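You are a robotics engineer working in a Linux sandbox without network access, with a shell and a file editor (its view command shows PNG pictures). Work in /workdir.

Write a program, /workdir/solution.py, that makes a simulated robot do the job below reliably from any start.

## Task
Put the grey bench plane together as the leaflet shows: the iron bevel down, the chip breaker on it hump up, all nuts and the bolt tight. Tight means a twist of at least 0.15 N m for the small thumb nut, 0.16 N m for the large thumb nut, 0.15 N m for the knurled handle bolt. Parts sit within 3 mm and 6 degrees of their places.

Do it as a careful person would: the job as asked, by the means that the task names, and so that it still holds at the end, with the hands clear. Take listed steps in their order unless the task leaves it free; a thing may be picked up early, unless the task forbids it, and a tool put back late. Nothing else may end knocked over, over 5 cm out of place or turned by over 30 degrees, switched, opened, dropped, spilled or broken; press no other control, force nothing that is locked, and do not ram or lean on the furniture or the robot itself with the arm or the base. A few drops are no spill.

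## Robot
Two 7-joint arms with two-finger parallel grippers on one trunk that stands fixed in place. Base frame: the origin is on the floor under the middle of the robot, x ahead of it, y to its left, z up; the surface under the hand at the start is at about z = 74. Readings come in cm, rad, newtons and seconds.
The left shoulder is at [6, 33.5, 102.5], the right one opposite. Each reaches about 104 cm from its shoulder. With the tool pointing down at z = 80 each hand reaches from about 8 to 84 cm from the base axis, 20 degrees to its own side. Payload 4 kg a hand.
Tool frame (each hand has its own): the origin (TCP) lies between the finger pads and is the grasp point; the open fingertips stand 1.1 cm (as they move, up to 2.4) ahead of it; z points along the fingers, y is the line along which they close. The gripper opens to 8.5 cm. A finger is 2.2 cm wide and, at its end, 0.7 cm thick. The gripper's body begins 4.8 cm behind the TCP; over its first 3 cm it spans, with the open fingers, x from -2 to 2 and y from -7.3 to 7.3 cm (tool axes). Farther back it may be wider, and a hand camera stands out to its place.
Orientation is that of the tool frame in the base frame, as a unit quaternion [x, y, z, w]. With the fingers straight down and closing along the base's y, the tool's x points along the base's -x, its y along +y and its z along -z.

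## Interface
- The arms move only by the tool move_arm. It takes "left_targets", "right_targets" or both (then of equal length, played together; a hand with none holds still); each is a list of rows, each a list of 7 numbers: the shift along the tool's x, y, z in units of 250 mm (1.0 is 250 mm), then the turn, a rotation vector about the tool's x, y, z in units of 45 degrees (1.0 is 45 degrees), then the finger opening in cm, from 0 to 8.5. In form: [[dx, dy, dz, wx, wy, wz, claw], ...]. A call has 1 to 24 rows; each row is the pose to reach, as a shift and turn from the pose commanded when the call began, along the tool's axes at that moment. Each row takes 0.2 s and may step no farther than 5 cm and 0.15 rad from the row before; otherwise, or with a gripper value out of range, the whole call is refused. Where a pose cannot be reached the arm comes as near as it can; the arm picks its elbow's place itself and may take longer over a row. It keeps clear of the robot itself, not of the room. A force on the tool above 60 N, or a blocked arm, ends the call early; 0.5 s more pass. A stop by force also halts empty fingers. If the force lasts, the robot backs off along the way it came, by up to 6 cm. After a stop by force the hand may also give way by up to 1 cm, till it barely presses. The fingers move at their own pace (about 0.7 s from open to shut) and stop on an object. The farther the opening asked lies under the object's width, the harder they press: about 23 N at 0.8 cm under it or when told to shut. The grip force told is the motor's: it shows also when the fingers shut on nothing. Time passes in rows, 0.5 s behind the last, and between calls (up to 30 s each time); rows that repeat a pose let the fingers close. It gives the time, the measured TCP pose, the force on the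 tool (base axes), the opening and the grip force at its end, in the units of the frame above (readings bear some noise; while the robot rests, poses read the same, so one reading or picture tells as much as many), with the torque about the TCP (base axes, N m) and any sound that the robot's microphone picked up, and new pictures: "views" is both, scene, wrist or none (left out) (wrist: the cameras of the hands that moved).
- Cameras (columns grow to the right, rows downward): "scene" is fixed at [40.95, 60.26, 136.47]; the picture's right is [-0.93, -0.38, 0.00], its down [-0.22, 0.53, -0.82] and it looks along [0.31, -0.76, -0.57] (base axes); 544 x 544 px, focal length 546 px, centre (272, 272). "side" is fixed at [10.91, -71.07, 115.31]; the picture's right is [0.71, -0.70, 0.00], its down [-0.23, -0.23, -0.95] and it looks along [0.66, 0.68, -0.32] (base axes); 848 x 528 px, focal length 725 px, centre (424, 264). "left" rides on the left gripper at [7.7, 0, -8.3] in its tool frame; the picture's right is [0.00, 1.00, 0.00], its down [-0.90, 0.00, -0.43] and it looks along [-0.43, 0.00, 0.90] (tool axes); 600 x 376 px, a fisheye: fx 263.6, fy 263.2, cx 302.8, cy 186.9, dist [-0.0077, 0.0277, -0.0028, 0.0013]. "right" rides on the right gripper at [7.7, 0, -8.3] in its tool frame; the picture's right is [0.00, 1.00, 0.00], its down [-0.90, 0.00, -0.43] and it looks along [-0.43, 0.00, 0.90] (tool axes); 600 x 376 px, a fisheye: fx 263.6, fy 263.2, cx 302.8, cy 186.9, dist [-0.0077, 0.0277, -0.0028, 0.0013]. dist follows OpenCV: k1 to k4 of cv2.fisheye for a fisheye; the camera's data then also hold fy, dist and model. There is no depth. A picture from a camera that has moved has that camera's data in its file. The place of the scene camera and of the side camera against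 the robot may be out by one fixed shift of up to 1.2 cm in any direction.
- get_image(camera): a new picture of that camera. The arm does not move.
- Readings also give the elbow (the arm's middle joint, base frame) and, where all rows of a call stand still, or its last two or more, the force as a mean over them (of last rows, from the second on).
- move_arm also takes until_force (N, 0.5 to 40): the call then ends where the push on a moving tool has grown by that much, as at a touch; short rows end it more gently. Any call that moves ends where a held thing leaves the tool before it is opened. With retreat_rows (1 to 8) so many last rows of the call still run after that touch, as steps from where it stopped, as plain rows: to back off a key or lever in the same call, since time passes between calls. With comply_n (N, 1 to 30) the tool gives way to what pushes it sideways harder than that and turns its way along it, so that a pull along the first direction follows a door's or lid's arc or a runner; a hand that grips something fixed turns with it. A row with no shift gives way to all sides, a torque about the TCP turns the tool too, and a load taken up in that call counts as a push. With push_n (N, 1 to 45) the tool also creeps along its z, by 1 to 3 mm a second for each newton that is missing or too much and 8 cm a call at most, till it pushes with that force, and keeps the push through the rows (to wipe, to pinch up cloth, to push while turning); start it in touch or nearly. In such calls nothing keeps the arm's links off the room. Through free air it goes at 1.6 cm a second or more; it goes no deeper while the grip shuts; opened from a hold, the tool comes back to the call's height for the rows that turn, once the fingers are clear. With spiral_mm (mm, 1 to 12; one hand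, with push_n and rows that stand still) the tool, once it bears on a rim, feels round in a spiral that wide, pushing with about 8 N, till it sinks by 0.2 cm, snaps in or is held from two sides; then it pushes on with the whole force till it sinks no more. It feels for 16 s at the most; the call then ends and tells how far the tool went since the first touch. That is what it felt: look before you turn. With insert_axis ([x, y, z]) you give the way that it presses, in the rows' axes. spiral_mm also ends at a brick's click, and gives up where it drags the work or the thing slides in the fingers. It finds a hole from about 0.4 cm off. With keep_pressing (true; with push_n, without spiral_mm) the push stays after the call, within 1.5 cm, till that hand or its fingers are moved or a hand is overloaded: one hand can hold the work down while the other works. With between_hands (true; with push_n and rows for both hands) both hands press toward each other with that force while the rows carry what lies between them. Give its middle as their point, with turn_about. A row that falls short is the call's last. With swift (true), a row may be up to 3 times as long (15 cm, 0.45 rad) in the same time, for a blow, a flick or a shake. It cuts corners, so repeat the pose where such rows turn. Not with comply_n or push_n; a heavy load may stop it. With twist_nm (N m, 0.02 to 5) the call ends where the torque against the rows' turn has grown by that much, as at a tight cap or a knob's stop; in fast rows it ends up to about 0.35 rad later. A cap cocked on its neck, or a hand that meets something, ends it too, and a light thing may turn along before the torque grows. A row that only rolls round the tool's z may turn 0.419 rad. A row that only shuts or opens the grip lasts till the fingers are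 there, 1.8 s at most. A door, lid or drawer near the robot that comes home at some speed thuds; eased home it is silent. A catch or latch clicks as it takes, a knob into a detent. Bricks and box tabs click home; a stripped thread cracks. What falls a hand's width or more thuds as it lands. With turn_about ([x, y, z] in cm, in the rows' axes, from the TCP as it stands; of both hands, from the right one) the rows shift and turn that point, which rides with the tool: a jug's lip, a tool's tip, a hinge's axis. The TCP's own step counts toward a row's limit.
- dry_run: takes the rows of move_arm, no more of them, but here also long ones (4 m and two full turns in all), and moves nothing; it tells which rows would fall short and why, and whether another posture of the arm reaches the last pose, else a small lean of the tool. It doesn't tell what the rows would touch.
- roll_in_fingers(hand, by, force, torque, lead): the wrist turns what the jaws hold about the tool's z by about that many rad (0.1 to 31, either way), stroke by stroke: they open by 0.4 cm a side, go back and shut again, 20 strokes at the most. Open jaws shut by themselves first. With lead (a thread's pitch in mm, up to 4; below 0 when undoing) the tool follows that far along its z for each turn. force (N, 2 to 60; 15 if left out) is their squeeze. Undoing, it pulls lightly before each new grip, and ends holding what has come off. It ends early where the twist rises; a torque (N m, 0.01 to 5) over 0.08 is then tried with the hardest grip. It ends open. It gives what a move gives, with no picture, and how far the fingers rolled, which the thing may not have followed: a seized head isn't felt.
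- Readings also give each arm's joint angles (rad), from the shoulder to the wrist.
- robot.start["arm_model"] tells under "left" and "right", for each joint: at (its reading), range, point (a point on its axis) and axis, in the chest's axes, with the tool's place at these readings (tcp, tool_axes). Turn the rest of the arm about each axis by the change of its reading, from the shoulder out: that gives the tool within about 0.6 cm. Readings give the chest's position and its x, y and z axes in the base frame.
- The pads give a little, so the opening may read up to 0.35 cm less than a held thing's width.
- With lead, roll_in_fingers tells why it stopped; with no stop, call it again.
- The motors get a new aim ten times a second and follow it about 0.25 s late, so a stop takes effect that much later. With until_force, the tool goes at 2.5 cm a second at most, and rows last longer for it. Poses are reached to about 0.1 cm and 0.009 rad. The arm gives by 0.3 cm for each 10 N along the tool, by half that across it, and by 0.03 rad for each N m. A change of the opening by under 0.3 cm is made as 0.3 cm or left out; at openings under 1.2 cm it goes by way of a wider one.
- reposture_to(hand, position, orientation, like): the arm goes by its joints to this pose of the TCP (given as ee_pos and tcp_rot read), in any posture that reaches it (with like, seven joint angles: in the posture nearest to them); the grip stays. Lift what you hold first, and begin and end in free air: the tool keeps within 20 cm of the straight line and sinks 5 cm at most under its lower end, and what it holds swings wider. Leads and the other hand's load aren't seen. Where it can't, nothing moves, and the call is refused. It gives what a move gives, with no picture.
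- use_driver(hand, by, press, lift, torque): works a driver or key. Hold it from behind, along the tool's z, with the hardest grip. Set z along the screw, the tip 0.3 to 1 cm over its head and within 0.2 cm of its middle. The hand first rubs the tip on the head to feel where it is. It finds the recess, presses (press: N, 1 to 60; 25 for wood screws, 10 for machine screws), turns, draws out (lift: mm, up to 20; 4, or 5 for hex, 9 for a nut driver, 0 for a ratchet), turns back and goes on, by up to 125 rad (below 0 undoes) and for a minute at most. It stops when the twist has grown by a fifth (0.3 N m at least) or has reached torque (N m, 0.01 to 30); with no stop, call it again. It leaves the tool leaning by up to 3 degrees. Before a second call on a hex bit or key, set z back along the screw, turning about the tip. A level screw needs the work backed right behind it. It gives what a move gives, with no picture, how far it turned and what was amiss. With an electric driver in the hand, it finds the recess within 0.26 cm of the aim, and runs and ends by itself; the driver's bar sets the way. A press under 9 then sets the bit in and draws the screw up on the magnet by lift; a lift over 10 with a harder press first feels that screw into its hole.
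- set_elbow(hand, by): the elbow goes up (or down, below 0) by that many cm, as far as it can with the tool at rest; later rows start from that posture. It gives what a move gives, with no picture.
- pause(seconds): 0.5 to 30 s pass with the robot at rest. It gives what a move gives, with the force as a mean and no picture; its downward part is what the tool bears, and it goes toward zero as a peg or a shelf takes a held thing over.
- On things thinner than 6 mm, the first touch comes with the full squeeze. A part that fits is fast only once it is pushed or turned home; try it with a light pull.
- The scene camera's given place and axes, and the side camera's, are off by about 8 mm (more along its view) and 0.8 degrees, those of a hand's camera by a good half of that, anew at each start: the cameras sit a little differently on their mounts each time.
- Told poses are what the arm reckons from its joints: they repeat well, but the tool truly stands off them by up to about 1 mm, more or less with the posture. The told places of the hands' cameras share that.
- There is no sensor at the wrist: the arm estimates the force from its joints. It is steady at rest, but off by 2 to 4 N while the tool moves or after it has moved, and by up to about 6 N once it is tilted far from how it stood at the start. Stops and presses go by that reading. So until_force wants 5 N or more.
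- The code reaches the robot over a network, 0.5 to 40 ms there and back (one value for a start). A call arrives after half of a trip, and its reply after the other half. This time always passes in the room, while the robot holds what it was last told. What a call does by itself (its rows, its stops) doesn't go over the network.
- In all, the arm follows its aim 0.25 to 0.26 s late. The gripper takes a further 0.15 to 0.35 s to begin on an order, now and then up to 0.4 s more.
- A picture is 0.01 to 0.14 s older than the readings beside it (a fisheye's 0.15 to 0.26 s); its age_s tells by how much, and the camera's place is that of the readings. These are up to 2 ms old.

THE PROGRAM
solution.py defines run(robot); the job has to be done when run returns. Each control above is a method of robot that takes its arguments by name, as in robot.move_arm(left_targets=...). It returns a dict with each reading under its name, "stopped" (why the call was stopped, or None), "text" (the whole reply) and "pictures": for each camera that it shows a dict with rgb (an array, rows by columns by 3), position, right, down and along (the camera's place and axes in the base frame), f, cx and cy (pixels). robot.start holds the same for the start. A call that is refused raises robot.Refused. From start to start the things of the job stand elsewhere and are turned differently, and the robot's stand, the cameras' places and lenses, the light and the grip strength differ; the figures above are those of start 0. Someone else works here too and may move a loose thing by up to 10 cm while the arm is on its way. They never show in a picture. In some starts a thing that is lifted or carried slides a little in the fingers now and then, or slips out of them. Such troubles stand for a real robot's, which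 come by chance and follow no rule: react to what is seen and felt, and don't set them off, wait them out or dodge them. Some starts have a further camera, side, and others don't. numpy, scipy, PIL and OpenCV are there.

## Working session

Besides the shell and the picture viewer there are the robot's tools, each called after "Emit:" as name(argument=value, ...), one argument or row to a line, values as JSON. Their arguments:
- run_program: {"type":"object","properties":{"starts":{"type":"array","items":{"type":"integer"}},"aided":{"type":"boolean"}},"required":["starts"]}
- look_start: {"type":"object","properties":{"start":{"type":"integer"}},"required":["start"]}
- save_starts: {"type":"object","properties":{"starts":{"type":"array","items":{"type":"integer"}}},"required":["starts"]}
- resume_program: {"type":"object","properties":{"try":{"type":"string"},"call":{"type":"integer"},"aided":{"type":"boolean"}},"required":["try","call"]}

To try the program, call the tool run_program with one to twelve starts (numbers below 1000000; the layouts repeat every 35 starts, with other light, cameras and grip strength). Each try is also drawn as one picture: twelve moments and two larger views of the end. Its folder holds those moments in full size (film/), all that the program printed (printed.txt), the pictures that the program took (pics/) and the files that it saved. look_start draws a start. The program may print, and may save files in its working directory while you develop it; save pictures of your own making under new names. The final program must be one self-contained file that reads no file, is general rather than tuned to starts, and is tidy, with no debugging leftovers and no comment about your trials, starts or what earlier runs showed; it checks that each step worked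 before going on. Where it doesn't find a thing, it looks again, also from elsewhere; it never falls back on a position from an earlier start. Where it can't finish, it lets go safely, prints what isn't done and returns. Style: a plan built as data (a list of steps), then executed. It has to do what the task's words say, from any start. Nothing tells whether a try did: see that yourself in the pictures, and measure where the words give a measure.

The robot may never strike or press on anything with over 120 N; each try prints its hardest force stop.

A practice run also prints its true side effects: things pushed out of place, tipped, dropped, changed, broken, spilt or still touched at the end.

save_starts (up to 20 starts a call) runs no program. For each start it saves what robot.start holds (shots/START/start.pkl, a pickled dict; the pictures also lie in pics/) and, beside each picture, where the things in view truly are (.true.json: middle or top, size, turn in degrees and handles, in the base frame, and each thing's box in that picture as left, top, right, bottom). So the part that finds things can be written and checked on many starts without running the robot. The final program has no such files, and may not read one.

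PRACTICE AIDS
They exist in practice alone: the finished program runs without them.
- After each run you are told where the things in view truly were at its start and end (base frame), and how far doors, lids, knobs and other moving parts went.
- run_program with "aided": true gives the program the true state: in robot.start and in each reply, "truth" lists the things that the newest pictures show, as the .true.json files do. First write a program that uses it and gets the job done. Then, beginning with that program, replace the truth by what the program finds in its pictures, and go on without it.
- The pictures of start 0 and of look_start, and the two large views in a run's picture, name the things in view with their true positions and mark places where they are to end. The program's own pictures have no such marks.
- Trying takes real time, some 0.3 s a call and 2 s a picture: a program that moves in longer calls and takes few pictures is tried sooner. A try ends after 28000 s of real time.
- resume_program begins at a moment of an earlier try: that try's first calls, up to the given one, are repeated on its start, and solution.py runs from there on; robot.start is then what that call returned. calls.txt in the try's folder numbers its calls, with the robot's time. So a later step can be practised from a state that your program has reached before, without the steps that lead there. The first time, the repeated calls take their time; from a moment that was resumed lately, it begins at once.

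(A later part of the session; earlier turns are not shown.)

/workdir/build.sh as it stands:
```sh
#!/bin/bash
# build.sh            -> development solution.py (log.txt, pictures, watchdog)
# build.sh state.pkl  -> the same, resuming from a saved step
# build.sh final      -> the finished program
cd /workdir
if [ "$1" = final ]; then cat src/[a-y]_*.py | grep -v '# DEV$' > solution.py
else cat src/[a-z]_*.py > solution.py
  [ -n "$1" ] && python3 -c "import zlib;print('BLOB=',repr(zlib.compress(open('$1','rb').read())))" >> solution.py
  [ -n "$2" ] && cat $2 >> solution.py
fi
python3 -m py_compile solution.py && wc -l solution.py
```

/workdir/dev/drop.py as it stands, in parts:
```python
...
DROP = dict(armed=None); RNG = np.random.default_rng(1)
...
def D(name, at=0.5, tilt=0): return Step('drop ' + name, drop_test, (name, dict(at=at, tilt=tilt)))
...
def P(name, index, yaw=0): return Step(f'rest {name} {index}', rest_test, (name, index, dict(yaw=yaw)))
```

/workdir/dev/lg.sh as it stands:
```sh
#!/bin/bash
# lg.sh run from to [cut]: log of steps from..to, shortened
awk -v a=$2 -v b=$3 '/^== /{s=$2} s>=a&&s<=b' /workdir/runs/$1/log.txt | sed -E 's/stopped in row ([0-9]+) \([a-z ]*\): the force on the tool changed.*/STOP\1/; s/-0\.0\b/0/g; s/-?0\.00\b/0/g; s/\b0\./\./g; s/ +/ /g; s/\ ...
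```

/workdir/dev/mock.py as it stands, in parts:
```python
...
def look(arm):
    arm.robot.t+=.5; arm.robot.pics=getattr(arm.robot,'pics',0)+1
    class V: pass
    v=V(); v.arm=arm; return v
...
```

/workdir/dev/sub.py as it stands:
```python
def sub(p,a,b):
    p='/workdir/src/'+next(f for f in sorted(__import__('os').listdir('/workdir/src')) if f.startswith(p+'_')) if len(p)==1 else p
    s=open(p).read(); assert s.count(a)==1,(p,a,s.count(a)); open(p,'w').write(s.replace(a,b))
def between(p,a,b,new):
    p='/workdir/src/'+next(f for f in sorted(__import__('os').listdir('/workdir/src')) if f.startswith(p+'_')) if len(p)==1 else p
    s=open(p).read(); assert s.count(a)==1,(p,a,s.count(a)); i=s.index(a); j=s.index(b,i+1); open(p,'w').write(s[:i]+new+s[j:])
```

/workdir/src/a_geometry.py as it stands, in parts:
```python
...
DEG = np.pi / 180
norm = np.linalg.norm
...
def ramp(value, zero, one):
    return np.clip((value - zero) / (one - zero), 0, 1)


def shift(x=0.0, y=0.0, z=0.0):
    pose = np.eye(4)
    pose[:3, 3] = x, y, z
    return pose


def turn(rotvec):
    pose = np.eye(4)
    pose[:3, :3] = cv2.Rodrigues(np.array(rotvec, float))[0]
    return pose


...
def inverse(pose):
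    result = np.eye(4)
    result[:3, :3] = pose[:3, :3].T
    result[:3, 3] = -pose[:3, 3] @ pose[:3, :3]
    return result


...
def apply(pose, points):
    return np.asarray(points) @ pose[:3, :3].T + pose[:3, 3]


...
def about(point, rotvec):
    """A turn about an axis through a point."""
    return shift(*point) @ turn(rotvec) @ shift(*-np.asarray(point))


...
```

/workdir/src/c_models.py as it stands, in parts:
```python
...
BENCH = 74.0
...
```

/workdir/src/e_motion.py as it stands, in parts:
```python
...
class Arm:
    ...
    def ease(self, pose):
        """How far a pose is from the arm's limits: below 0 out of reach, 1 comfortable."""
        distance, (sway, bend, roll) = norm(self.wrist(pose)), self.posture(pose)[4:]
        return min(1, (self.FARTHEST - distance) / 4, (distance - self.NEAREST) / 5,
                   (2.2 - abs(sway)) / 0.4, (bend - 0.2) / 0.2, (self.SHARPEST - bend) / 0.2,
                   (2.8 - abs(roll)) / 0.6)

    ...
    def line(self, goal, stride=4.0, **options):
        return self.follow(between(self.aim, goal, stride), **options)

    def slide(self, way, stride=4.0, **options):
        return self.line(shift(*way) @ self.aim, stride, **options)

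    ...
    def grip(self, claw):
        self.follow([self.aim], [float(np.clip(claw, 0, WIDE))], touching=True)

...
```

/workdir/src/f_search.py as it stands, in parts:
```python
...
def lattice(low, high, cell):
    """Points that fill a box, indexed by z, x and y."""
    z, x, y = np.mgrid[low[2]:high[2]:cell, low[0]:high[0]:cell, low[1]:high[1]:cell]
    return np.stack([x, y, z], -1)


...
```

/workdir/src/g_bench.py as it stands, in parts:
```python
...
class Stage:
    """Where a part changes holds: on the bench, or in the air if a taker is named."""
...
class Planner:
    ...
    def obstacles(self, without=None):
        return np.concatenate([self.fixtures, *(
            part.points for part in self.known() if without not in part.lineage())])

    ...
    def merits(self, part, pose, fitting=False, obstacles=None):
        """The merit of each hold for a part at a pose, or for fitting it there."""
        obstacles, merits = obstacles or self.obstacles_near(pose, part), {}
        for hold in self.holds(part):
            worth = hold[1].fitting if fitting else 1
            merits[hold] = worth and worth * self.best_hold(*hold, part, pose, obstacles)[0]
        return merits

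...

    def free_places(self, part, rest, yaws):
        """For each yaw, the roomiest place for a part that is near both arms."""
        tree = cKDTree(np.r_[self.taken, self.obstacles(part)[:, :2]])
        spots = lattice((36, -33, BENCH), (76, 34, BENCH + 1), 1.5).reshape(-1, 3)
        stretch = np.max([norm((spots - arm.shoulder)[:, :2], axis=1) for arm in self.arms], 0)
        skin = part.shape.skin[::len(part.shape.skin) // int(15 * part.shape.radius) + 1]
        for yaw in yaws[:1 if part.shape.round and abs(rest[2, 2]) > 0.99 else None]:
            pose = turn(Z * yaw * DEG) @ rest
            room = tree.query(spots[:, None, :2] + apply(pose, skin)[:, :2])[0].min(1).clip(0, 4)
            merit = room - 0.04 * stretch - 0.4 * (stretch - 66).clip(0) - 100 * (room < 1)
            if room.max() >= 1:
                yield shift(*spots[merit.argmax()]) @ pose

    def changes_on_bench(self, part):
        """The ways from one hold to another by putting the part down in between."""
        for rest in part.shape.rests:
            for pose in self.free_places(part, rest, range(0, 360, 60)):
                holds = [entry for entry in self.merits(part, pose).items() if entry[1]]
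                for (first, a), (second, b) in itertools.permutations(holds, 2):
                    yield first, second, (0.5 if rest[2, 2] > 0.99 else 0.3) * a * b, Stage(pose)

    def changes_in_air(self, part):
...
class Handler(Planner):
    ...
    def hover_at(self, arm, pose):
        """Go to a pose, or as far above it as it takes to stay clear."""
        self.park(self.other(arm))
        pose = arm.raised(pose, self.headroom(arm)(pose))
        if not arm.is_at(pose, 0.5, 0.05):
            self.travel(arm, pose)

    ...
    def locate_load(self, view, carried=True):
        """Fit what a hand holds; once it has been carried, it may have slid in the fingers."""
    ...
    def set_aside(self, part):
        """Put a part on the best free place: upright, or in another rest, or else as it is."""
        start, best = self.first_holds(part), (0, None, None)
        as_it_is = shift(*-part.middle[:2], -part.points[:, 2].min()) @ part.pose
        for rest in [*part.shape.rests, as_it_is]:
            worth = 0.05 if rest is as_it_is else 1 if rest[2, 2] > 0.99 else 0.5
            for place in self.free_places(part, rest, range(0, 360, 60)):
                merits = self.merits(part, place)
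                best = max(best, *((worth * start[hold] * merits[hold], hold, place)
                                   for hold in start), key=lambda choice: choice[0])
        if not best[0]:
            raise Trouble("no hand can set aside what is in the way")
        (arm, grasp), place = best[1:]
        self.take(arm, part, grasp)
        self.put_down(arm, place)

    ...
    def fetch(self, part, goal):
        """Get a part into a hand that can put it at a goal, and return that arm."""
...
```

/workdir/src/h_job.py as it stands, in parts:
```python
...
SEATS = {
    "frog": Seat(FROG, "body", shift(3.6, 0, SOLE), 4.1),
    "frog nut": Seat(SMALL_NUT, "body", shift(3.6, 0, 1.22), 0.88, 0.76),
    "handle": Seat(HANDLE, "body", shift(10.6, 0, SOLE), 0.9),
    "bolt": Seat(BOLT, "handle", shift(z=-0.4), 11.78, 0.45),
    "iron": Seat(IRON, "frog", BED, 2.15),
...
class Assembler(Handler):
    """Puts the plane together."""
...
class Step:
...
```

```bash
cd /workdir && cat > /tmp/e.py <<'E'
exec(open('/workdir/dev/sub.py').read())
between('g','    def free_places(self','    def changes_on_bench(self','''    def free_places(self, part, rest, yaws=range(0, 360, 60)):
        """For each yaw, the roomiest place near both arms; a new one where the yaw is all one."""
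        points = self.obstacles(part)
        clutter = cKDTree(np.r_[self.taken, points[:, :2]])
        tall = cKDTree(points[points[:, 2] > BENCH + 9, :2])
        spots = lattice((36, -33, BENCH), (76, 34, BENCH + 1), 1.5).reshape(-1, 3)
        stretch = np.max([norm((spots - arm.shoulder)[:, :2], axis=1) for arm in self.arms], 0)
        cost = 0.04 * stretch + 0.4 * (stretch - 66).clip(0)
        cost += ramp(tall.query(spots[:, :2])[0], 9, 6)
        skin = part.shape.skin[::len(part.shape.skin) // int(15 * part.shape.radius) + 1]
        for yaw in yaws:
            pose = turn(Z * yaw * DEG) @ rest
            room = clutter.query(spots[:, None, :2] + apply(pose, skin)[:, :2])[0].min(1)
            best = np.argmax(room.clip(0, 4) - cost - 100 * (room < 1))
            if room[best] >= 1:
                yield shift(*spots[best]) @ pose
            if part.shape.round and abs(rest[2, 2]) > 0.99:
                cost += 1.5 * (norm(spots - spots[best], axis=1) < 5)

''')
sub('g','''            for pose in self.free_places(part, rest, range(0, 360, 60)):
                holds = [entry for entry in self.merits(part, pose).items() if entry[1]]
                for (first, a), (second, b) in itertools.permutations(holds, 2):
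                    yield first, second, (0.5 if rest[2, 2] > 0.99 else 0.3) * a * b, Stage(pose)
''','''            for pose in self.free_places(part, rest):
                holds = [entry for entry in self.merits(part, pose).items() if entry[1]]
                for (first, a), (second, b) in itertools.permutations(holds, 2):
                    yield first, second, (0.5 if rest[2, 2] > 0.99 else 0.3) * a * b, Stage(pose)
''')
sub('g','for place in self.free_places(part, rest, range(0, 360, 60)):','for place in self.free_places(part, rest):')
sub('g','''        for yaw in yaws:
            pose = turn(Z * yaw * DEG) @ rest
            room = clutter''','''        on_end = part.shape.round and abs(rest[2, 2]) > 0.99
        for yaw in yaws[:3] if on_end else yaws:
            pose = turn(Z * yaw * DEG) @ rest
            room = clutter''')
sub('g','''            if part.shape.round and abs(rest[2, 2]) > 0.99:
                cost += 1.5 * (norm(spots - spots[best], axis=1) < 5)
''','''            cost += 1.5 * on_end * (norm(spots - spots[best], axis=1) < 5)
''')
sub('g','"""For each yaw, the roomiest place near both arms; a new one where the yaw is all one."""','"""Roomy places near both arms: the best for each yaw, or a few where the yaw is all one."""')
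E
python3 /tmp/e.py
cat >> dev/drop.py <<'E'
def beside_test(job, name, state):
    """Lay a part close beside the body, then fetch it again."""
    part, seat = job.parts[name], SEATS[name]; goal = job.body.pose @ seat.on_body
    if not state.get('done'):
        arm = job.fetch(part, goal); state['done'] = True
        place = job.body.pose @ state['place']
        twin = max(place @ np.array(part.shape.twins), key=lambda t: arm.ease(t @ inverse(part.place)))
        job.hover_at(arm, twin @ inverse(part.place)); arm.line(twin @ inverse(part.place), 0.5, until_force=6); arm.slide(0.5 * Z); arm.grip(arm.gap + 1.5)
    arm = job.fetch(part, goal); arm.slide(3 * Z); job.locate_load(arm.look()); print('Trying RECOVERED', name, round(DEVT['time']))
    if state['aside']: job.set_aside(part)
def B(name, place, aside=True): return Step(f'beside {name}', beside_test, (name, dict(place=place, aside=aside)))
def arm_drop(job, at): DROP['armed'] = at
def A(at): return Step('arm drop', arm_drop, (at,))
def fool(job, name, motion): p = job.parts[name]; p.pose = shift(*motion[:2]) @ about(p.middle, Z * motion[2] * DEG) @ p.pose
def F(name, *motion): return Step('fool ' + name, fool, (name, motion))
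def O(name): return Step('put on ' + name, Assembler.put_on, (name,))
E
cat > /tmp/x.py <<'E'
PLANS = {(55.5, 11.9): [A(0.6), O('frog'), A(0.5), O('iron'), A(0.8), O('breaker'), A(0.9), O('cap'), A(0.9), O('large nut')],
         (51.5, 4.8): [F('frog', 6, 5, 0), O('frog'), F('body', -5, 6, 10), O('handle'), A(0.9), O('bolt'), F('knob', -7, 6, 0), O('ring'), A(0.9), O('knob')],
         (62.4, -5.4): [D('knob', tilt=50), D('frog nut'), D('frog nut', tilt=55), P('frog nut', 1)],
         (50.7, 17.4): [B('cap', shift(-3, 5.9, 0.3)), B('iron', shift(-2, 6.1, 0.7)), B('ring', shift(-4, -5.0, 0.2)), B('frog nut', shift(-4.5, -4.4, 0.2))]}
E
cat dev/drop.py /tmp/x.py > /tmp/extra.py; ./build.sh "" /tmp/extra.py; OMP_NUM_THREADS=1 python3 dev/mock.py 27; (OMP_NUM_THREADS=1 nohup python3 dev/mock.py $(seq 0 2 34) > /tmp/m1.txt 2>&1 &) ; (OMP_NUM_THREADS=1 nohup python3 dev/mock.py $(seq 1 2 33) > /tmp/m2.txt 2>&1 &); sleep 8
```

```text
2175 solution.py
27  64s sim 835 pics 105 ease 0.0 L0:0.3 R2:0.4> L0:0.9 R0:0.9 R0:0.9 L0:0.6 L0:0.5 L0:0.2 L0:0.5 L0:0.2 R0:0.4> L0:0.9 L0:0.6 arcs [0.9, 2.3, 1.5, 2.3]
```

Emit:
run_program(
  starts=[46,40,48,42],
  aided=true,
)

```text
start 46: the program ran to its end; ended at 514 s after 313 calls; force stops 0; side effects: none; picture: runs/029_start46/film.png
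truly, at the start (base frame, cm): grey plane body middle [55.5, 11.9, 77.6], turned -91.0 degrees; plane frog middle [44.5, -11.8, 75.2], turned -90.0 degrees; plane handle middle [62.4, -6.6, 79.7], turned 3.0 degrees; new plane iron middle [64.0, 40.2, 75.7], turned -90.0 degrees; blued chip breaker middle [55.0, 40.1, 75.9], turned -90.0 degrees; brass lever cap middle [45.7, 38.2, 76.0], turned -96.0 degrees; steel knob ring middle [65.3, 3.5, 74.4], turned 109.0 degrees; plane knob middle [60.1, -29.1, 76.6], turned 110.0 degrees; small thumb nut middle [64.7, 13.7, 74.9], turned 32.0 degrees; knurled handle bolt middle [66.0, -18.5, 81.2], turned -90.0 degrees; large thumb nut middle [65.8, 23.8, 74.7], turned 136.0 degrees; small thumb nut middle [46.2, 22.7, 74.9], turned -104.0 degrees; wide chip breaker middle [47.0, -39.0, 75.6], turned -90.0 degrees; narrow chip breaker middle [56.0, -39.0, 75.6], turned -90.0 degrees
truly, at the end (base frame, cm): grey plane body middle [55.5, 11.9, 77.6], turned -91.0 degrees; plane frog middle [55.4, 12.9, 75.7], turned -91.0 degrees; plane handle middle [62.4, -6.6, 79.7], turned 3.0 degrees; new plane iron middle [55.5, 13.0, 80.0], turned -91.0 degrees; blued chip breaker middle [55.5, 14.7, 78.8], turned -91.0 degrees; brass lever cap middle [55.5, 15.1, 79.0], turned -91.0 degrees; steel knob ring middle [65.3, 3.5, 74.4], turned 109.0 degrees; plane knob middle [60.1, -29.1, 76.6], turned 110.0 degrees; small thumb nut middle [64.7, 13.7, 74.9], turned 32.0 degrees; knurled handle bolt middle [66.0, -18.5, 81.2], turned -90.0 degrees; large thumb nut middle [55.5, 16.4, 80.3], turned -16.0 degrees; small thumb nut middle [43.5, -16.1, 75.1], turned 88.0 degrees; wide chip breaker middle [47.0, -39.0, 75.6],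 turned -90.0 degrees; narrow chip breaker middle [56.0, -39.0, 75.6], turned -90.0 degrees
Trying to put on frog: it slipped out of the fingers.
Trying to put on iron: it slipped out of the fingers.
Trying to put on breaker: it slipped out of the fingers.
Trying to put on cap: it slipped out of the fingers.
The plane is together.

start 40: the program ran to its end; ended at 687 s after 383 calls; force stops 0; side effects: none; picture: runs/029_start40/film.png
truly, at the start (base frame, cm): grey plane body middle [51.5, 4.8, 77.6], turned -101.0 degrees; plane frog middle [44.5, -21.8, 75.2], turned -90.0 degrees; plane handle middle [66.1, -20.5, 79.7], turned -157.0 degrees; new plane iron middle [64.0, 30.2, 75.7], turned -90.0 degrees; blued chip breaker middle [55.0, 30.1, 75.9], turned -90.0 degrees; brass lever cap middle [47.6, 30.2, 76.0], turned -92.0 degrees; steel knob ring middle [39.7, -3.6, 74.4], turned -31.0 degrees; plane knob middle [63.7, -36.1, 76.6], turned 167.0 degrees; small thumb nut middle [41.2, 7.0, 74.9], turned -70.0 degrees; knurled handle bolt middle [66.0, -28.5, 81.2], turned -90.0 degrees; large thumb nut middle [58.1, 38.8, 74.7], turned 14.0 degrees; small thumb nut middle [61.3, -2.3, 74.9], turned -78.0 degrees
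truly, at the end (base frame, cm): grey plane body middle [51.5, 4.8, 77.6], turned -101.0 degrees; plane frog middle [51.7, 5.7, 75.7], turned -101.0 degrees; plane handle middle [49.5, -5.5, 80.2], turned -101.0 degrees; new plane iron middle [64.0, 30.2, 75.7], turned -90.0 degrees; blued chip breaker middle [55.0, 30.1, 75.9], turned -90.0 degrees; brass lever cap middle [47.6, 30.2, 76.0], turned -92.0 degrees; steel knob ring middle [53.9, 16.8, 74.9], turned 34.0 degrees; plane knob middle [53.8, 16.7, 77.9], turned 101.0 degrees; small thumb nut middle [41.2, 7.0, 74.9], turned -70.0 degrees; knurled handle bolt middle [49.5, -5.6, 81.1], turned -73.0 degrees; large thumb nut middle [58.1, 38.8, 74.7], turned 14.0 degrees; small thumb nut middle [61.3, -2.3, 74.9], turned -78.0 degrees; wide chip breaker middle [47.0, -49.0, 75.6], turned -90.0 degrees; narrow chip breaker middle [56.0, -49.0, 75.6], turned -90.0 degrees; medium chip breaker middle [65.0, -49.0, 75.6], turned -90.0 degrees
Trying to put on frog: it is not where it was.
Trying to put on handle: the plane is not where it was.
Trying to put on bolt: it slipped out of the fingers.
Trying to put on knob: it is not where it was.
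Trying to put on knob: it slipped out of the fingers.
The plane is together.

start 48: the program ran to its end; ended at 790 s after 392 calls; force stops 0; side effects: none; picture: runs/029_start48/film.png
truly, at the start (base frame, cm): grey plane body middle [62.4, -5.4, 77.6], turned -87.0 degrees; plane frog middle [49.5, -31.8, 75.2], turned -90.0 degrees; plane handle middle [53.7, 4.7, 79.7], turned 76.0 degrees; new plane iron middle [69.0, 20.2, 75.7], turned -90.0 degrees; blued chip breaker middle [60.0, 20.1, 75.9], turned -90.0 degrees; brass lever cap middle [52.4, 20.0, 76.0], turned -89.0 degrees; steel knob ring middle [49.7, -5.0, 74.4], turned 34.0 degrees; plane knob middle [68.7, -28.2, 76.6], turned 56.0 degrees; small thumb nut middle [73.0, -19.4, 74.9], turned 24.0 degrees; knurled handle bolt middle [71.0, -38.5, 81.2], turned -90.0 degrees; large thumb nut middle [73.8, 8.3, 74.7], turned -149.0 degrees; small thumb nut middle [69.5, -3.6, 74.9], turned -91.0 degrees
truly, at the end (base frame, cm): grey plane body middle [62.4, -5.4, 77.6], turned -87.0 degrees; plane frog middle [49.5, -31.8, 75.2], turned -90.0 degrees; plane handle middle [53.7, 4.7, 79.7], turned 76.0 degrees; new plane iron middle [69.0, 20.2, 75.7], turned -90.0 degrees; blued chip breaker middle [60.0, 20.1, 75.9], turned -90.0 degrees; brass lever cap middle [52.4, 20.0, 76.0], turned -89.0 degrees; steel knob ring middle [49.7, -5.0, 74.4], turned 34.0 degrees; plane knob middle [52.4, -12.0, 76.6], turned 173.0 degrees; small thumb nut middle [46.6, -14.9, 74.9], turned 9.0 degrees; knurled handle bolt middle [71.0, -38.5, 81.2], turned -90.0 degrees; large thumb nut middle [73.8, 8.3, 74.7], turned -149.0 degrees; small thumb nut middle [69.5, -3.6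, 74.9], turned -91.0 degrees; wide chip breaker middle [52.0, -59.0, 75.6], turned -90.0 degrees; narrow chip breaker middle [61.0, -59.0, 75.6], turned -90.0 degrees
Trying to drop knob: it slipped out of the fingers.
Trying RECOVERED knob 254
Trying RECOVERED frog nut 295
Trying to drop frog nut: it slipped out of the fingers.
Trying RECOVERED frog nut 367
Trying to rest frog nut 1: it slipped out of the fingers.
Trying to rest frog nut 1: it slipped out of the fingers.
Trying to rest frog nut 1: there is no room for the hand.

start 42: the program ran to its end; ended at 361 s after 128 calls; force stops 0; side effects: none; picture: runs/029_start42/film.png
truly, at the start (base frame, cm): grey plane body middle [50.7, 17.4, 77.6], turned -90.0 degrees; plane frog middle [49.5, -11.8, 75.2], turned -90.0 degrees; plane handle middle [76.7, 14.6, 79.7], turned -112.0 degrees; new plane iron middle [69.0, 40.2, 75.7], turned -90.0 degrees; blued chip breaker middle [60.0, 40.1, 75.9], turned -90.0 degrees; brass lever cap middle [50.9, 41.7, 76.0], turned -91.0 degrees; steel knob ring middle [69.1, 19.6, 74.4], turned 72.0 degrees; plane knob middle [57.5, -25.9, 76.6], turned 122.0 degrees; small thumb nut middle [59.3, -2.2, 74.9], turned -20.0 degrees; knurled handle bolt middle [71.0, -18.5, 81.2], turned -90.0 degrees; large thumb nut middle [68.2, 26.7, 74.7], turned 60.0 degrees; small thumb nut middle [66.2, 11.3, 74.9], turned 107.0 degrees; wide chip breaker middle [52.0, -39.0, 75.6], turned -90.0 degrees; narrow chip breaker middle [61.0, -39.0, 75.6], turned -90.0 degrees
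truly, at the end (base frame, cm): grey plane body middle [50.4, 17.5, 77.6], turned -90.0 degrees; plane frog middle [49.5, -11.8, 75.2], turned -90.0 degrees; plane handle middle [76.7, 14.6, 79.7], turned -112.0 degrees; new plane iron middle [69.0, 40.2, 75.7], turned -90.0 degrees; blued chip breaker middle [60.0, 40.1, 75.9], turned -90.0 degrees; brass lever cap middle [56.5, 20.1, 74.4], turned -90.0 degrees; steel knob ring middle [69.1, 19.6, 74.4], turned 72.0 degrees; plane knob middle [57.5, -25.9, 76.6], turned 122.0 degrees; small thumb nut middle [59.3, -2.2, 74.9], turned -20.0 degrees; knurled handle bolt middle [71.0, -18.5, 81.2], turned -90.0 degrees; large thumb nut middle [68.2, 26.7, 74.7], turned 60.0 degrees; small thumb nut middle [66.2, 11.3, 74.9], turned 107.0 degrees; wide chip breaker middle [52.0, -39.0, 75.6], turned -90.0 degrees; narrow chip breaker middle [61.0, -39.0, 75.6], turned -90.0 degrees
Trying to beside cap: it slipped out of the fingers.
Trying to beside cap: no hand can get at it.
Trying to beside cap: no hand can get at it.
Trying to beside cap: no hand can get at it.
Trying to beside cap: no hand can get at it.
Trying to beside cap: no hand can get at it.
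Not done: beside cap.
Not done: beside iron.
```

```bash
cd /workdir; dev/lg.sh 029_start48 5 5 135 | grep -v " locate " | head -48; dev/lg.sh 029_start42 2 2 135 | sed -n 6,24p
```

```text
== 5 rest frog nut 1 t=383 call=197 real=678
 route left g4 .96*.07 of .98 ('[46.03 -10.50 75.03|-127.3 .0 127.3]', False)
 412s grab F [1.1 -.9 .2] gap 2.04 32.8
 413s v55 frog nut load .02 [-.06 .02 -.03|0 .6 0] s=.69 err [-.06 .02 -.02] tilt 0 yaw -132.0
 414s !! stopped in row 3 (left hand): the held thing left the tool; the commanded pose is now the measured one
Trying to rest frog nut 1: it slipped out of the fingers.
== 5 rest frog nut 1 t=415 call=212 real=710
 find 1.30 .54 [45.58 -15.28 75.03|113.0 25.9 -113.0]
 route left g6 .96*.27 of .99 ('[45.47 -15.00 75.03|.0 90.0 .0]', False)
 468s grab F [.1 1.2 .9] gap 2.09 32.2
 469s v61 frog nut load .07 [-.02 -.06 .03|0 .1 .0] s=.69 err [-.07 -.03 .04] tilt 90 yaw -69.0
 475s !! stopped in row 21 (left hand): the held thing left the tool; the commanded pose is now the measured one
Trying to rest frog nut 1: it slipped out of the fingers.
== 5 rest frog nut 1 t=476 call=239 real=772
 find 1.23 .49 [41.41 -7.19 75.03|-45.4 81.5 45.4]
 route left g7 .99*.96 of .98 False
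Trying to rest frog nut 1: there is no room for the hand.
== 5 rest frog nut 1 t=515 call=255 real=812
 route left g4 .75*.07 of .99 ('[46.03 -10.50 75.03|-127.3 .0 127.3]', False)
 539s grab F [-.6 1.3 1.5] gap 1.85 33.0
 540s v68 frog nut load .10 [-.14 .02 -.03|0 -.1 0] s=.36 err [-.3 -.26 -.22] tilt 90 yaw 48.0
 SLID? .32 .05
 550s v69 frog nut load .05 [-.05 .04 .38|.1 -1.2 .0] s=.37 err [.46 .17 .1] tilt 93 yaw -180.0
 553s put down [-.16 -.03 -.15|.1 .0 -.1] F [-.2 1.8 4.3] gap 1.85 32.8
 route left g6 .93*.27 of .97 ('[45.47 -15.00 75.03|.0 90.0 .0]', False)
Trying to rest frog nut 1: it is not where it was.
== 5 rest frog nut 1 t=572 call=280 real=903
 find 1.44 .70 [44.38 -11.62 75.03|-67.4 70.5 67.4]
 route right g7 .92*.43 of .94 False
 618s grab F [-.8 .8 4.4] gap 2.09 33.3
 618s v77 frog nut load .03 [.07 0 -.05|.0 .4 .0] s=.75 err [.06 .23 .17] tilt 90 yaw 177.0
Trying to rest frog nut 1: there is no room for the hand.
== 5 rest frog nut 1 t=620 call=304 real=957
 route right g10 1.00*.10 of .99 ('[45.98 -15.61 75.03|46.7 80.9 -46.7]', False)
 642s v78 frog nut load .06 [.02 .02 -.05|.0 .1 .0] s=.75 err [.1 -.25 -.02] tilt 89 yaw 30.0
 644s put down [0 .06 -.09|.1 .0 .0] F [-.1 .3 4.8] gap 2.04 32.1
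 route right g8 .40*.96 of .93 False
 663s grab F [.4 3. -1.] gap 2.04 32.8
 664s v81 frog nut load .10 [.13 -.02 .03|0 .1 .0] s=.37 err [.02 -.15 -.02] tilt 90 yaw 30.0
 SLID? .57 .19
 674s v82 frog nut load .19 [-.41 .01 .28|-.5 3.7 0] s=.75 err [.21 -.23 -.14] tilt 178 yaw -82.0
 678s put down [-.04 .11 -.08|-.2 .3 .0] F [-.2 .6 1.7] gap 2.04 32.4
 POSED frog nut 1
 route right g8 .96*.03 of .89 ('[47.02 -15.89 75.03|-90.7 52.4 90.7]', False)
 701s grab F [-2.1 1.2 -.1] gap 2.04 32.4
 702s v85 frog nut load .02 [.02 0 .06|.0 0 0] s=.58 err [-.03 -.1 -.01] tilt 180 yaw -82.0
 SLID? .25 .20
 710s v86 frog nut load .20 [.07 .02 .36|.2 1.2 -.1] s=.53 err [.06 .12 -.15] tilt 90 yaw -150.0
 162s v21 cap load .08 [.03 .02 -.03|.0 -.1 .2] s=.62 err [-.06 -.12 -.07] tilt 0 yaw -91.0
Trying to beside cap: it slipped out of the fingers.
== 2 beside cap t=173 call=77 real=361
 find 1.69 .90 [56.40 20.27 74.84|126.8 -127.7 0]
 route right g0 0*0 of 0 False
 shove [3.864 -1.035 .] .0 [52.34 21.72 76.60|178.5 -23.5 0]
 shove [3.897 -2.25 .] .0 [52.24 23.03 76.60|173.9 -46.6 0]
 shove [4. . .] .0 [52.50 20.63 76.60|180.0 .0 .0]
 shove [3.864 1.035 .] .0 [52.63 19.62 76.60|178.5 23.5 .0]
 shove [3.897 2.25 .] .0 [53.02 18.68 76.60|173.9 46.6 .0]
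 shove [3.536 -3.536 .] .0 [52.37 24.66 76.60|166.3 -68.9 0]
 shove [3.889 3.889 .] .0 [53.21 17.45 76.60|166.3 68.9 .0]
 shove [3.5 -6.062 .] .0 [53.10 26.34 76.60|155.9 -90.0 0]
 shove [3. 5.196 .] .0 [53.25 15.17 76.60|155.9 90.0 .0]
 shove [2.976 -11.108 .] .0 [54.69 27.00 76.60|142.8 -109.6 0]
 shove [1.812 6.761 .] .0 [54.53 13.67 76.60|142.8 109.6 .0]
Trying to beside cap: no hand can get at it.
== 2 beside cap t=189 call=87 real=410
 find 1.73 .90 [56.41 20.31 74.00|0 0 -90.5]
```

```bash
cd /workdir && cat /tmp/m1.txt /tmp/m2.txt | sed -E 's/\b0\./\./g; s/ +[0-9]+s sim//; s/pics [0-9]+ //; s/arcs //' | cut -c1-170
```

```text
0 845 ease .0 R0:.3 R0:.8 R4:.5> R0:1.0 R1:.4 L0:.5 L0:.6 L0:.2 L0:.6 R0:.1> L0:.2 R2:.4> L0:.9 L0:.9 [.9, 2.3, 1.9, 2.3]
2 777 ease .1 R0:.2 L0:.9 R0:.9 R0:.9 L0:.6 L0:.4 L0:.2 L0:.5 L0:.1 R0:.9 R0:.8 [.9, 2.3, 1.4, 2.3]
4 826 ease .0 L0:.3 L0:.8 R1:.7 R0:.7 L0:.7 L0:.5 L0:.2 L3:.3> L0:.6 L0:.2 R3:.4> L0:.9 L0:.9 [.9, 2.3, 1.6, 2.3]
6 812 ease .1 R1:.7 R0:.2 L0:.9 R0:.6 R0:.9 L0:.6 L0:.4 L0:.2 L0:.4 R0:.2 R0:.9 L0:.9 [.9, 2.3, 1.4, 2.3]
8 805 ease .0 R0:.6 R0:.3 R0:.9 R1:.7 R0:.8 L0:.7 L0:.6 L0:.2 L0:.2 L0:.2 R2:.4> L0:.9 L0:.9 [.9, 2.3, 1.8, 2.3]
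10 833 ease -.4 L0:.3 L0:.8 R2:.3> L0:.7 R1:.4 L0:.7 L0:.6 L0:.2 L0:.6 L0:.2 R2:.4> L0:.9 L0:.9 [.9, 2.3, 1.7, 2.3]
12 876 ease .0 L0:.9 R1:.2 L0:.9 L0:.8 R0:.8 L0:.6 L0:.5 L0:.2 L0:.5 R2:.1> L0:.2 R0:.5> L0:.9 L3:.4> L0:.9 [.9, 2.3, 1.6, 2.3]
14 791 ease .1 R0:.2 L0:.9 R1:.7 R0:.9 L0:.6 L0:.5 L0:.2 L0:.5 R0:.2 R0:.9 L0:.8 [.9, 2.3, 1.5, 2.3]
16 837 ease .0 L0:1.0 L0:.3 L0:.9 R0:.7 R0:.7 L0:.6 L0:.4 L0:.2 L0:.4 R2:.1> L0:.2 R0:.6 L0:.8 [.9, 2.3, 1.4, 2.3]
18 843 ease .1 R0:.3 L0:.9 R0:1.0 R1:.4 L0:.6 L0:.5 L0:.2 L0:.6 L2:.1> L0:.2 R6:.3> L0:.9 L0:.9 [.9, 2.3, 1.5, 2.3]
20 825 ease -.4 R0:.1 R0:.3 R1:.5 R0:.5 L0:.7 L0:.6 L0:.2 L0:.6 L0:.1 R0:.4> L0:.9 R0:.4> L0:.8 [.9, 2.3, 1.9, 2.3]
22 852 ease .0 L0:1.0 R0:.3 L3:.4> L0:.9 R0:.7 R0:.8 L0:.6 L0:.4 L0:.2 L2:.2> L0:.5 R0:.2 R0:.3 R0:.8 [.9, 2.3, 1.4, 2.3]
24 761 ease .1 L0:.3 L0:.8 R0:.9 R0:.9 L0:.6 L0:.4 L0:.2 L0:.4 L0:.2 L0:.9 L0:.9 [.9, 2.3, 1.4, 2.3]
26 847 ease .1 R2:.1> L0:.3 L0:.5 R0:.9 R1:.4 L0:.6 L0:.6 L0:.2 L0:.6 L0:.1 R2:.4> L0:.9 L0:.8 [.9, 2.3, 1.6, 2.3]
28 828 ease -.1 L4:.1 R0:.3 R0:.6 R0:.9 R0:.8 L1:.3 L0:.2 L1:.2 L0:.4 R0:.2 R0:.7 R1:.4> R0:.9 [.9, 2.3, 1.4, 2.3]
30 809 ease .0 L6:.5 R0:.1 R0:.8 R0:.9 R0:.7 L0:.7 L0:.6 L0:.2 L0:.6 L0:.2 L0:.9 R4:.4> L0:.9 [.9, 2.3, 1.8, 2.3]
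1 806 ease .0 L0:.9 R0:.3 L0:.4 R0:.9 R0:.9 L0:.7 L0:.5 L0:.2 L0:.6 L0:.2 R0:.9 R0:.8 [.9, 2.3, 1.6, 2.3]
3 840 ease .1 R1:.7 R0:.3 R0:.5 L0:.9 R0:.8 L0:.6 L0:.5 L0:.2 L0:.5 R0:.2 R3:.4> L0:.9 R0:.5 [.9, 2.3, 1.5, 2.3]
5 779 ease .1 L0:.3 L0:.9 R1:.6 R0:.9 L0:.6 L0:.4 L0:.2 L0:.5 L0:.2 R0:.6 L0:.9 [.9, 2.3, 1.4, 2.3]
7 811 ease .0 L0:.3 L0:.5 L9:.3> L0:1.0 R0:.6 L0:.5 L0:.3 L1:.2 L0:.4 L0:.2 R1:.5> L0:.9 L0:.9 [.9, 2.3, 1.2, 2.3]
9 797 ease .0 L0:.9 L0:.3 L0:.8 R0:.9 R0:.9 L1:.3 L1:.1 L1:.2 L0:.2 L0:.2 R0:.9 L0:.9 [.9, 2.3, 1.4, 2.3]
11 788 ease .1 L0:.3 L0:.9 R0:.9 R0:.9 L0:.6 L0:.4 L0:.2 L0:.5 L0:.2 R1:.4> L0:.9 L0:.9 [.9, 2.3, 1.4, 2.3]
13 786 ease .1 R0:.3 R0:.7 R0:1.0 R0:.8 L0:.7 L0:.6 L0:.2 L1:.3> L0:.6 L0:.2 R0:.6 R0:.3 [.9, 2.3, 1.7, 2.3]
15 842 ease -.7 R0:.9 R0:.3 R0:.8 R0:1.0 R0:.8 L0:.7 L0:.4 L0:.2 L0:.2 R2:.1> R0:.2 R3:.4> R0:.9 R0:.8 [.9, 2.3, 1.6, 2.3]
17 850 ease .0 R4:.5 R0:.3 R0:.9 R3:.4> R0:.9 R1:.4 L0:.6 L0:.6 L0:.2 L0:.6 R0:.1 R2:.4> L0:.8 L0:.5 [.9, 2.3, 1.6, 2.3]
19 815 ease .0 R0:.3 L0:.9 R9:.4> R0:1.0 R0:.9 L0:.7 L0:.5 L0:.2 L0:.6 R0:.2 R0:.5 L0:.5 [.9, 2.3, 1.6, 2.3]
21 857 ease .1 R0:.2 L0:.9 R0:.5 R0:.8 L0:.7 L0:.6 L0:.2 L0:.6 R1:.1> L0:.2 R0:.4> L0:.9 L1:.4> L0:.9 [.9, 2.3, 1.6, 2.3]
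23 796 ease .1 L0:.7 R0:.3 R0:.9 R0:.9 R0:.9 L0:.7 L0:.6 L0:.2 L0:.6 L0:.2 R0:.8 L0:.9 [.9, 2.3, 1.7, 2.3]
25 812 ease .0 R0:.3 L0:.9 R0:1.0 R0:.9 L0:.6 L0:.4 L0:.2 L0:.5 R2:.1> L0:.2 R0:.9 R0:.7 [.9, 2.3, 1.4, 2.3]
27 835 ease .0 L0:.3 R2:.4> L0:.9 R0:.9 R0:.9 L0:.6 L0:.5 L0:.2 L0:.5 L0:.2 R0:.4> L0:.9 L0:.6 [.9, 2.3, 1.5, 2.3]
29 783 ease .1 R0:.3 L0:.8 R0:.9 R0:.9 L0:.6 L0:.4 L0:.2 L0:.5 L0:.2 R0:.9 L0:.9 [.9, 2.3, 1.4, 2.3]
31 786 ease .0 R0:.3 L0:.9 R0:.6 R0:.9 L0:.4 L0:.2 L1:.2 L0:.4 R0:.2 R0:.9 R0:.9 [.9, 2.3, 1.4, 2.3]
33 827 ease .1 R1:.6 L0:.3 L0:.9 L0:.9 R0:.9 L1:.4 L1:.1 L1:.2 L1:.2> L0:.4 L0:.2 R0:.8 R0:.9 [.9, 2.3, 1.4, 2.3]
```

```bash
cd /workdir && dev/lg.sh 029_start48 5 5 135 | grep " locate " | sed -n 3,12p; dev/lg.sh 029_start48 5 5 135 | tail -12; python3 - <<'E'
import cv2,numpy as np
def crop(n):
    im=cv2.imread(f'/workdir/runs/029_start48/o{n:03d}.jpg'); m=(im[...,1]>200)&(im[...,0]<90)&(im[...,2]<90); y,x=np.median(np.argwhere(m),0).astype(int)
    im=np.pad(im,((80,80),(80,80),(0,0))); return cv2.resize(im[y:y+160,x:x+160],None,fx=1.6,fy=1.6,interpolation=cv2.INTER_CUBIC)
ims=[crop(n) for n in (55,59,60,61,65,66,67,68,70,75,76,77)]
cv2.imwrite('/tmp/a.png',np.vstack([np.hstack(ims[:6]),np.hstack(ims[6:])]))
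E
```

```text
 461s v59 frog nut locate s=.66 [45.60 -15.41 75.03|18.4 -88.6 18.4] err [-.03 -.07 -.07] tilt 90 yaw -70.0
 463s v60 frog nut locate s=.76 [45.61 -15.43 75.04|16.3 -88.9 16.3] err [-.03 -.05 -.06] tilt 90 yaw -70.0
 515s v65 frog nut locate s=.53 [41.79 -6.38 74.00|.0 0 .0] err [-.01 -.08 -.2] tilt 90 yaw 50.0
 531s v66 frog nut locate s=.48 [41.70 -6.56 73.94|1.4 -2.9 -134.9] err [-.13 -.23 -.26] tilt 90 yaw 50.0
 534s v67 frog nut locate s=.48 [41.71 -6.57 73.95|1.4 -2.9 -135.0] err [-.12 -.24 -.26] tilt 90 yaw 50.0
 570s v70 frog nut locate s=.46 [45.82 -10.91 75.03|9.7 -89.8 -13.9] err [.42 -.17 -.07] tilt 90 yaw 178.0
 572s v71 frog nut locate s=.42 [45.66 -10.74 75.03|8.8 -89.9 -14.8] err [.27 .02 -.07] tilt 90 yaw 178.0
 610s v75 frog nut locate s=.77 [44.67 -11.15 75.06|-71.0 -68.2 -71.0] err [.2 .45 -.04] tilt 90 yaw 178.0
 613s v76 frog nut locate s=.77 [44.52 -11.45 75.18|-71.3 -68.0 -71.2] err [.06 .15 .08] tilt 90 yaw 178.0
 655s v79 frog nut locate s=.65 [45.68 -15.42 75.03|90.3 -52.8 90.3] err [-.08 -.11 -.07] tilt 90 yaw 30.0
 SLID? .73 .16
 746s v90 frog nut load .16 [-.02 .02 .11|.2 1.4 .0] s=.83 err [.07 -.19 -.29] tilt 1 yaw 10.0
 748s put down [.04 -.13 0|.3 -.3 .2] F [. 3.6 1.5] gap 2.09 33.3
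 route right g0 .94*.90 of .89 False
 756s v91 frog nut locate s=.82 [44.93 10.80 73.99|0 0 29.9] err [-.07 -. -.01] tilt 0 yaw 8.0
 760s v92 frog nut locate s=.79 [44.95 10.80 73.98|0 .0 29.8] err [-.05 . -.02] tilt 0 yaw 8.0
 764s grab F [.5 -.1 1.] gap 2.09 32.6
 765s v93 frog nut load .03 [-.08 -.01 -.02|0 -.4 .0] s=.74 err [-.09 -.08 -.02] tilt 0 yaw 9.0
 768s v94 frog nut load .02 [-.07 0 -.02|0 -.5 0] s=.87 err [.01 -.05 -.04] tilt 0 yaw 9.0
Trying RECOVERED frog nut 768
 781s v95 frog nut load .02 [-.05 .01 -.02|0 -.6 0] s=.84 err [-.08 .02 .03] tilt 0 yaw 9.0
 783s put down [.10 -.06 -.09|.3 .1 .2] F [-1.2 -1.7 3.7] gap 2.04 32.9
```

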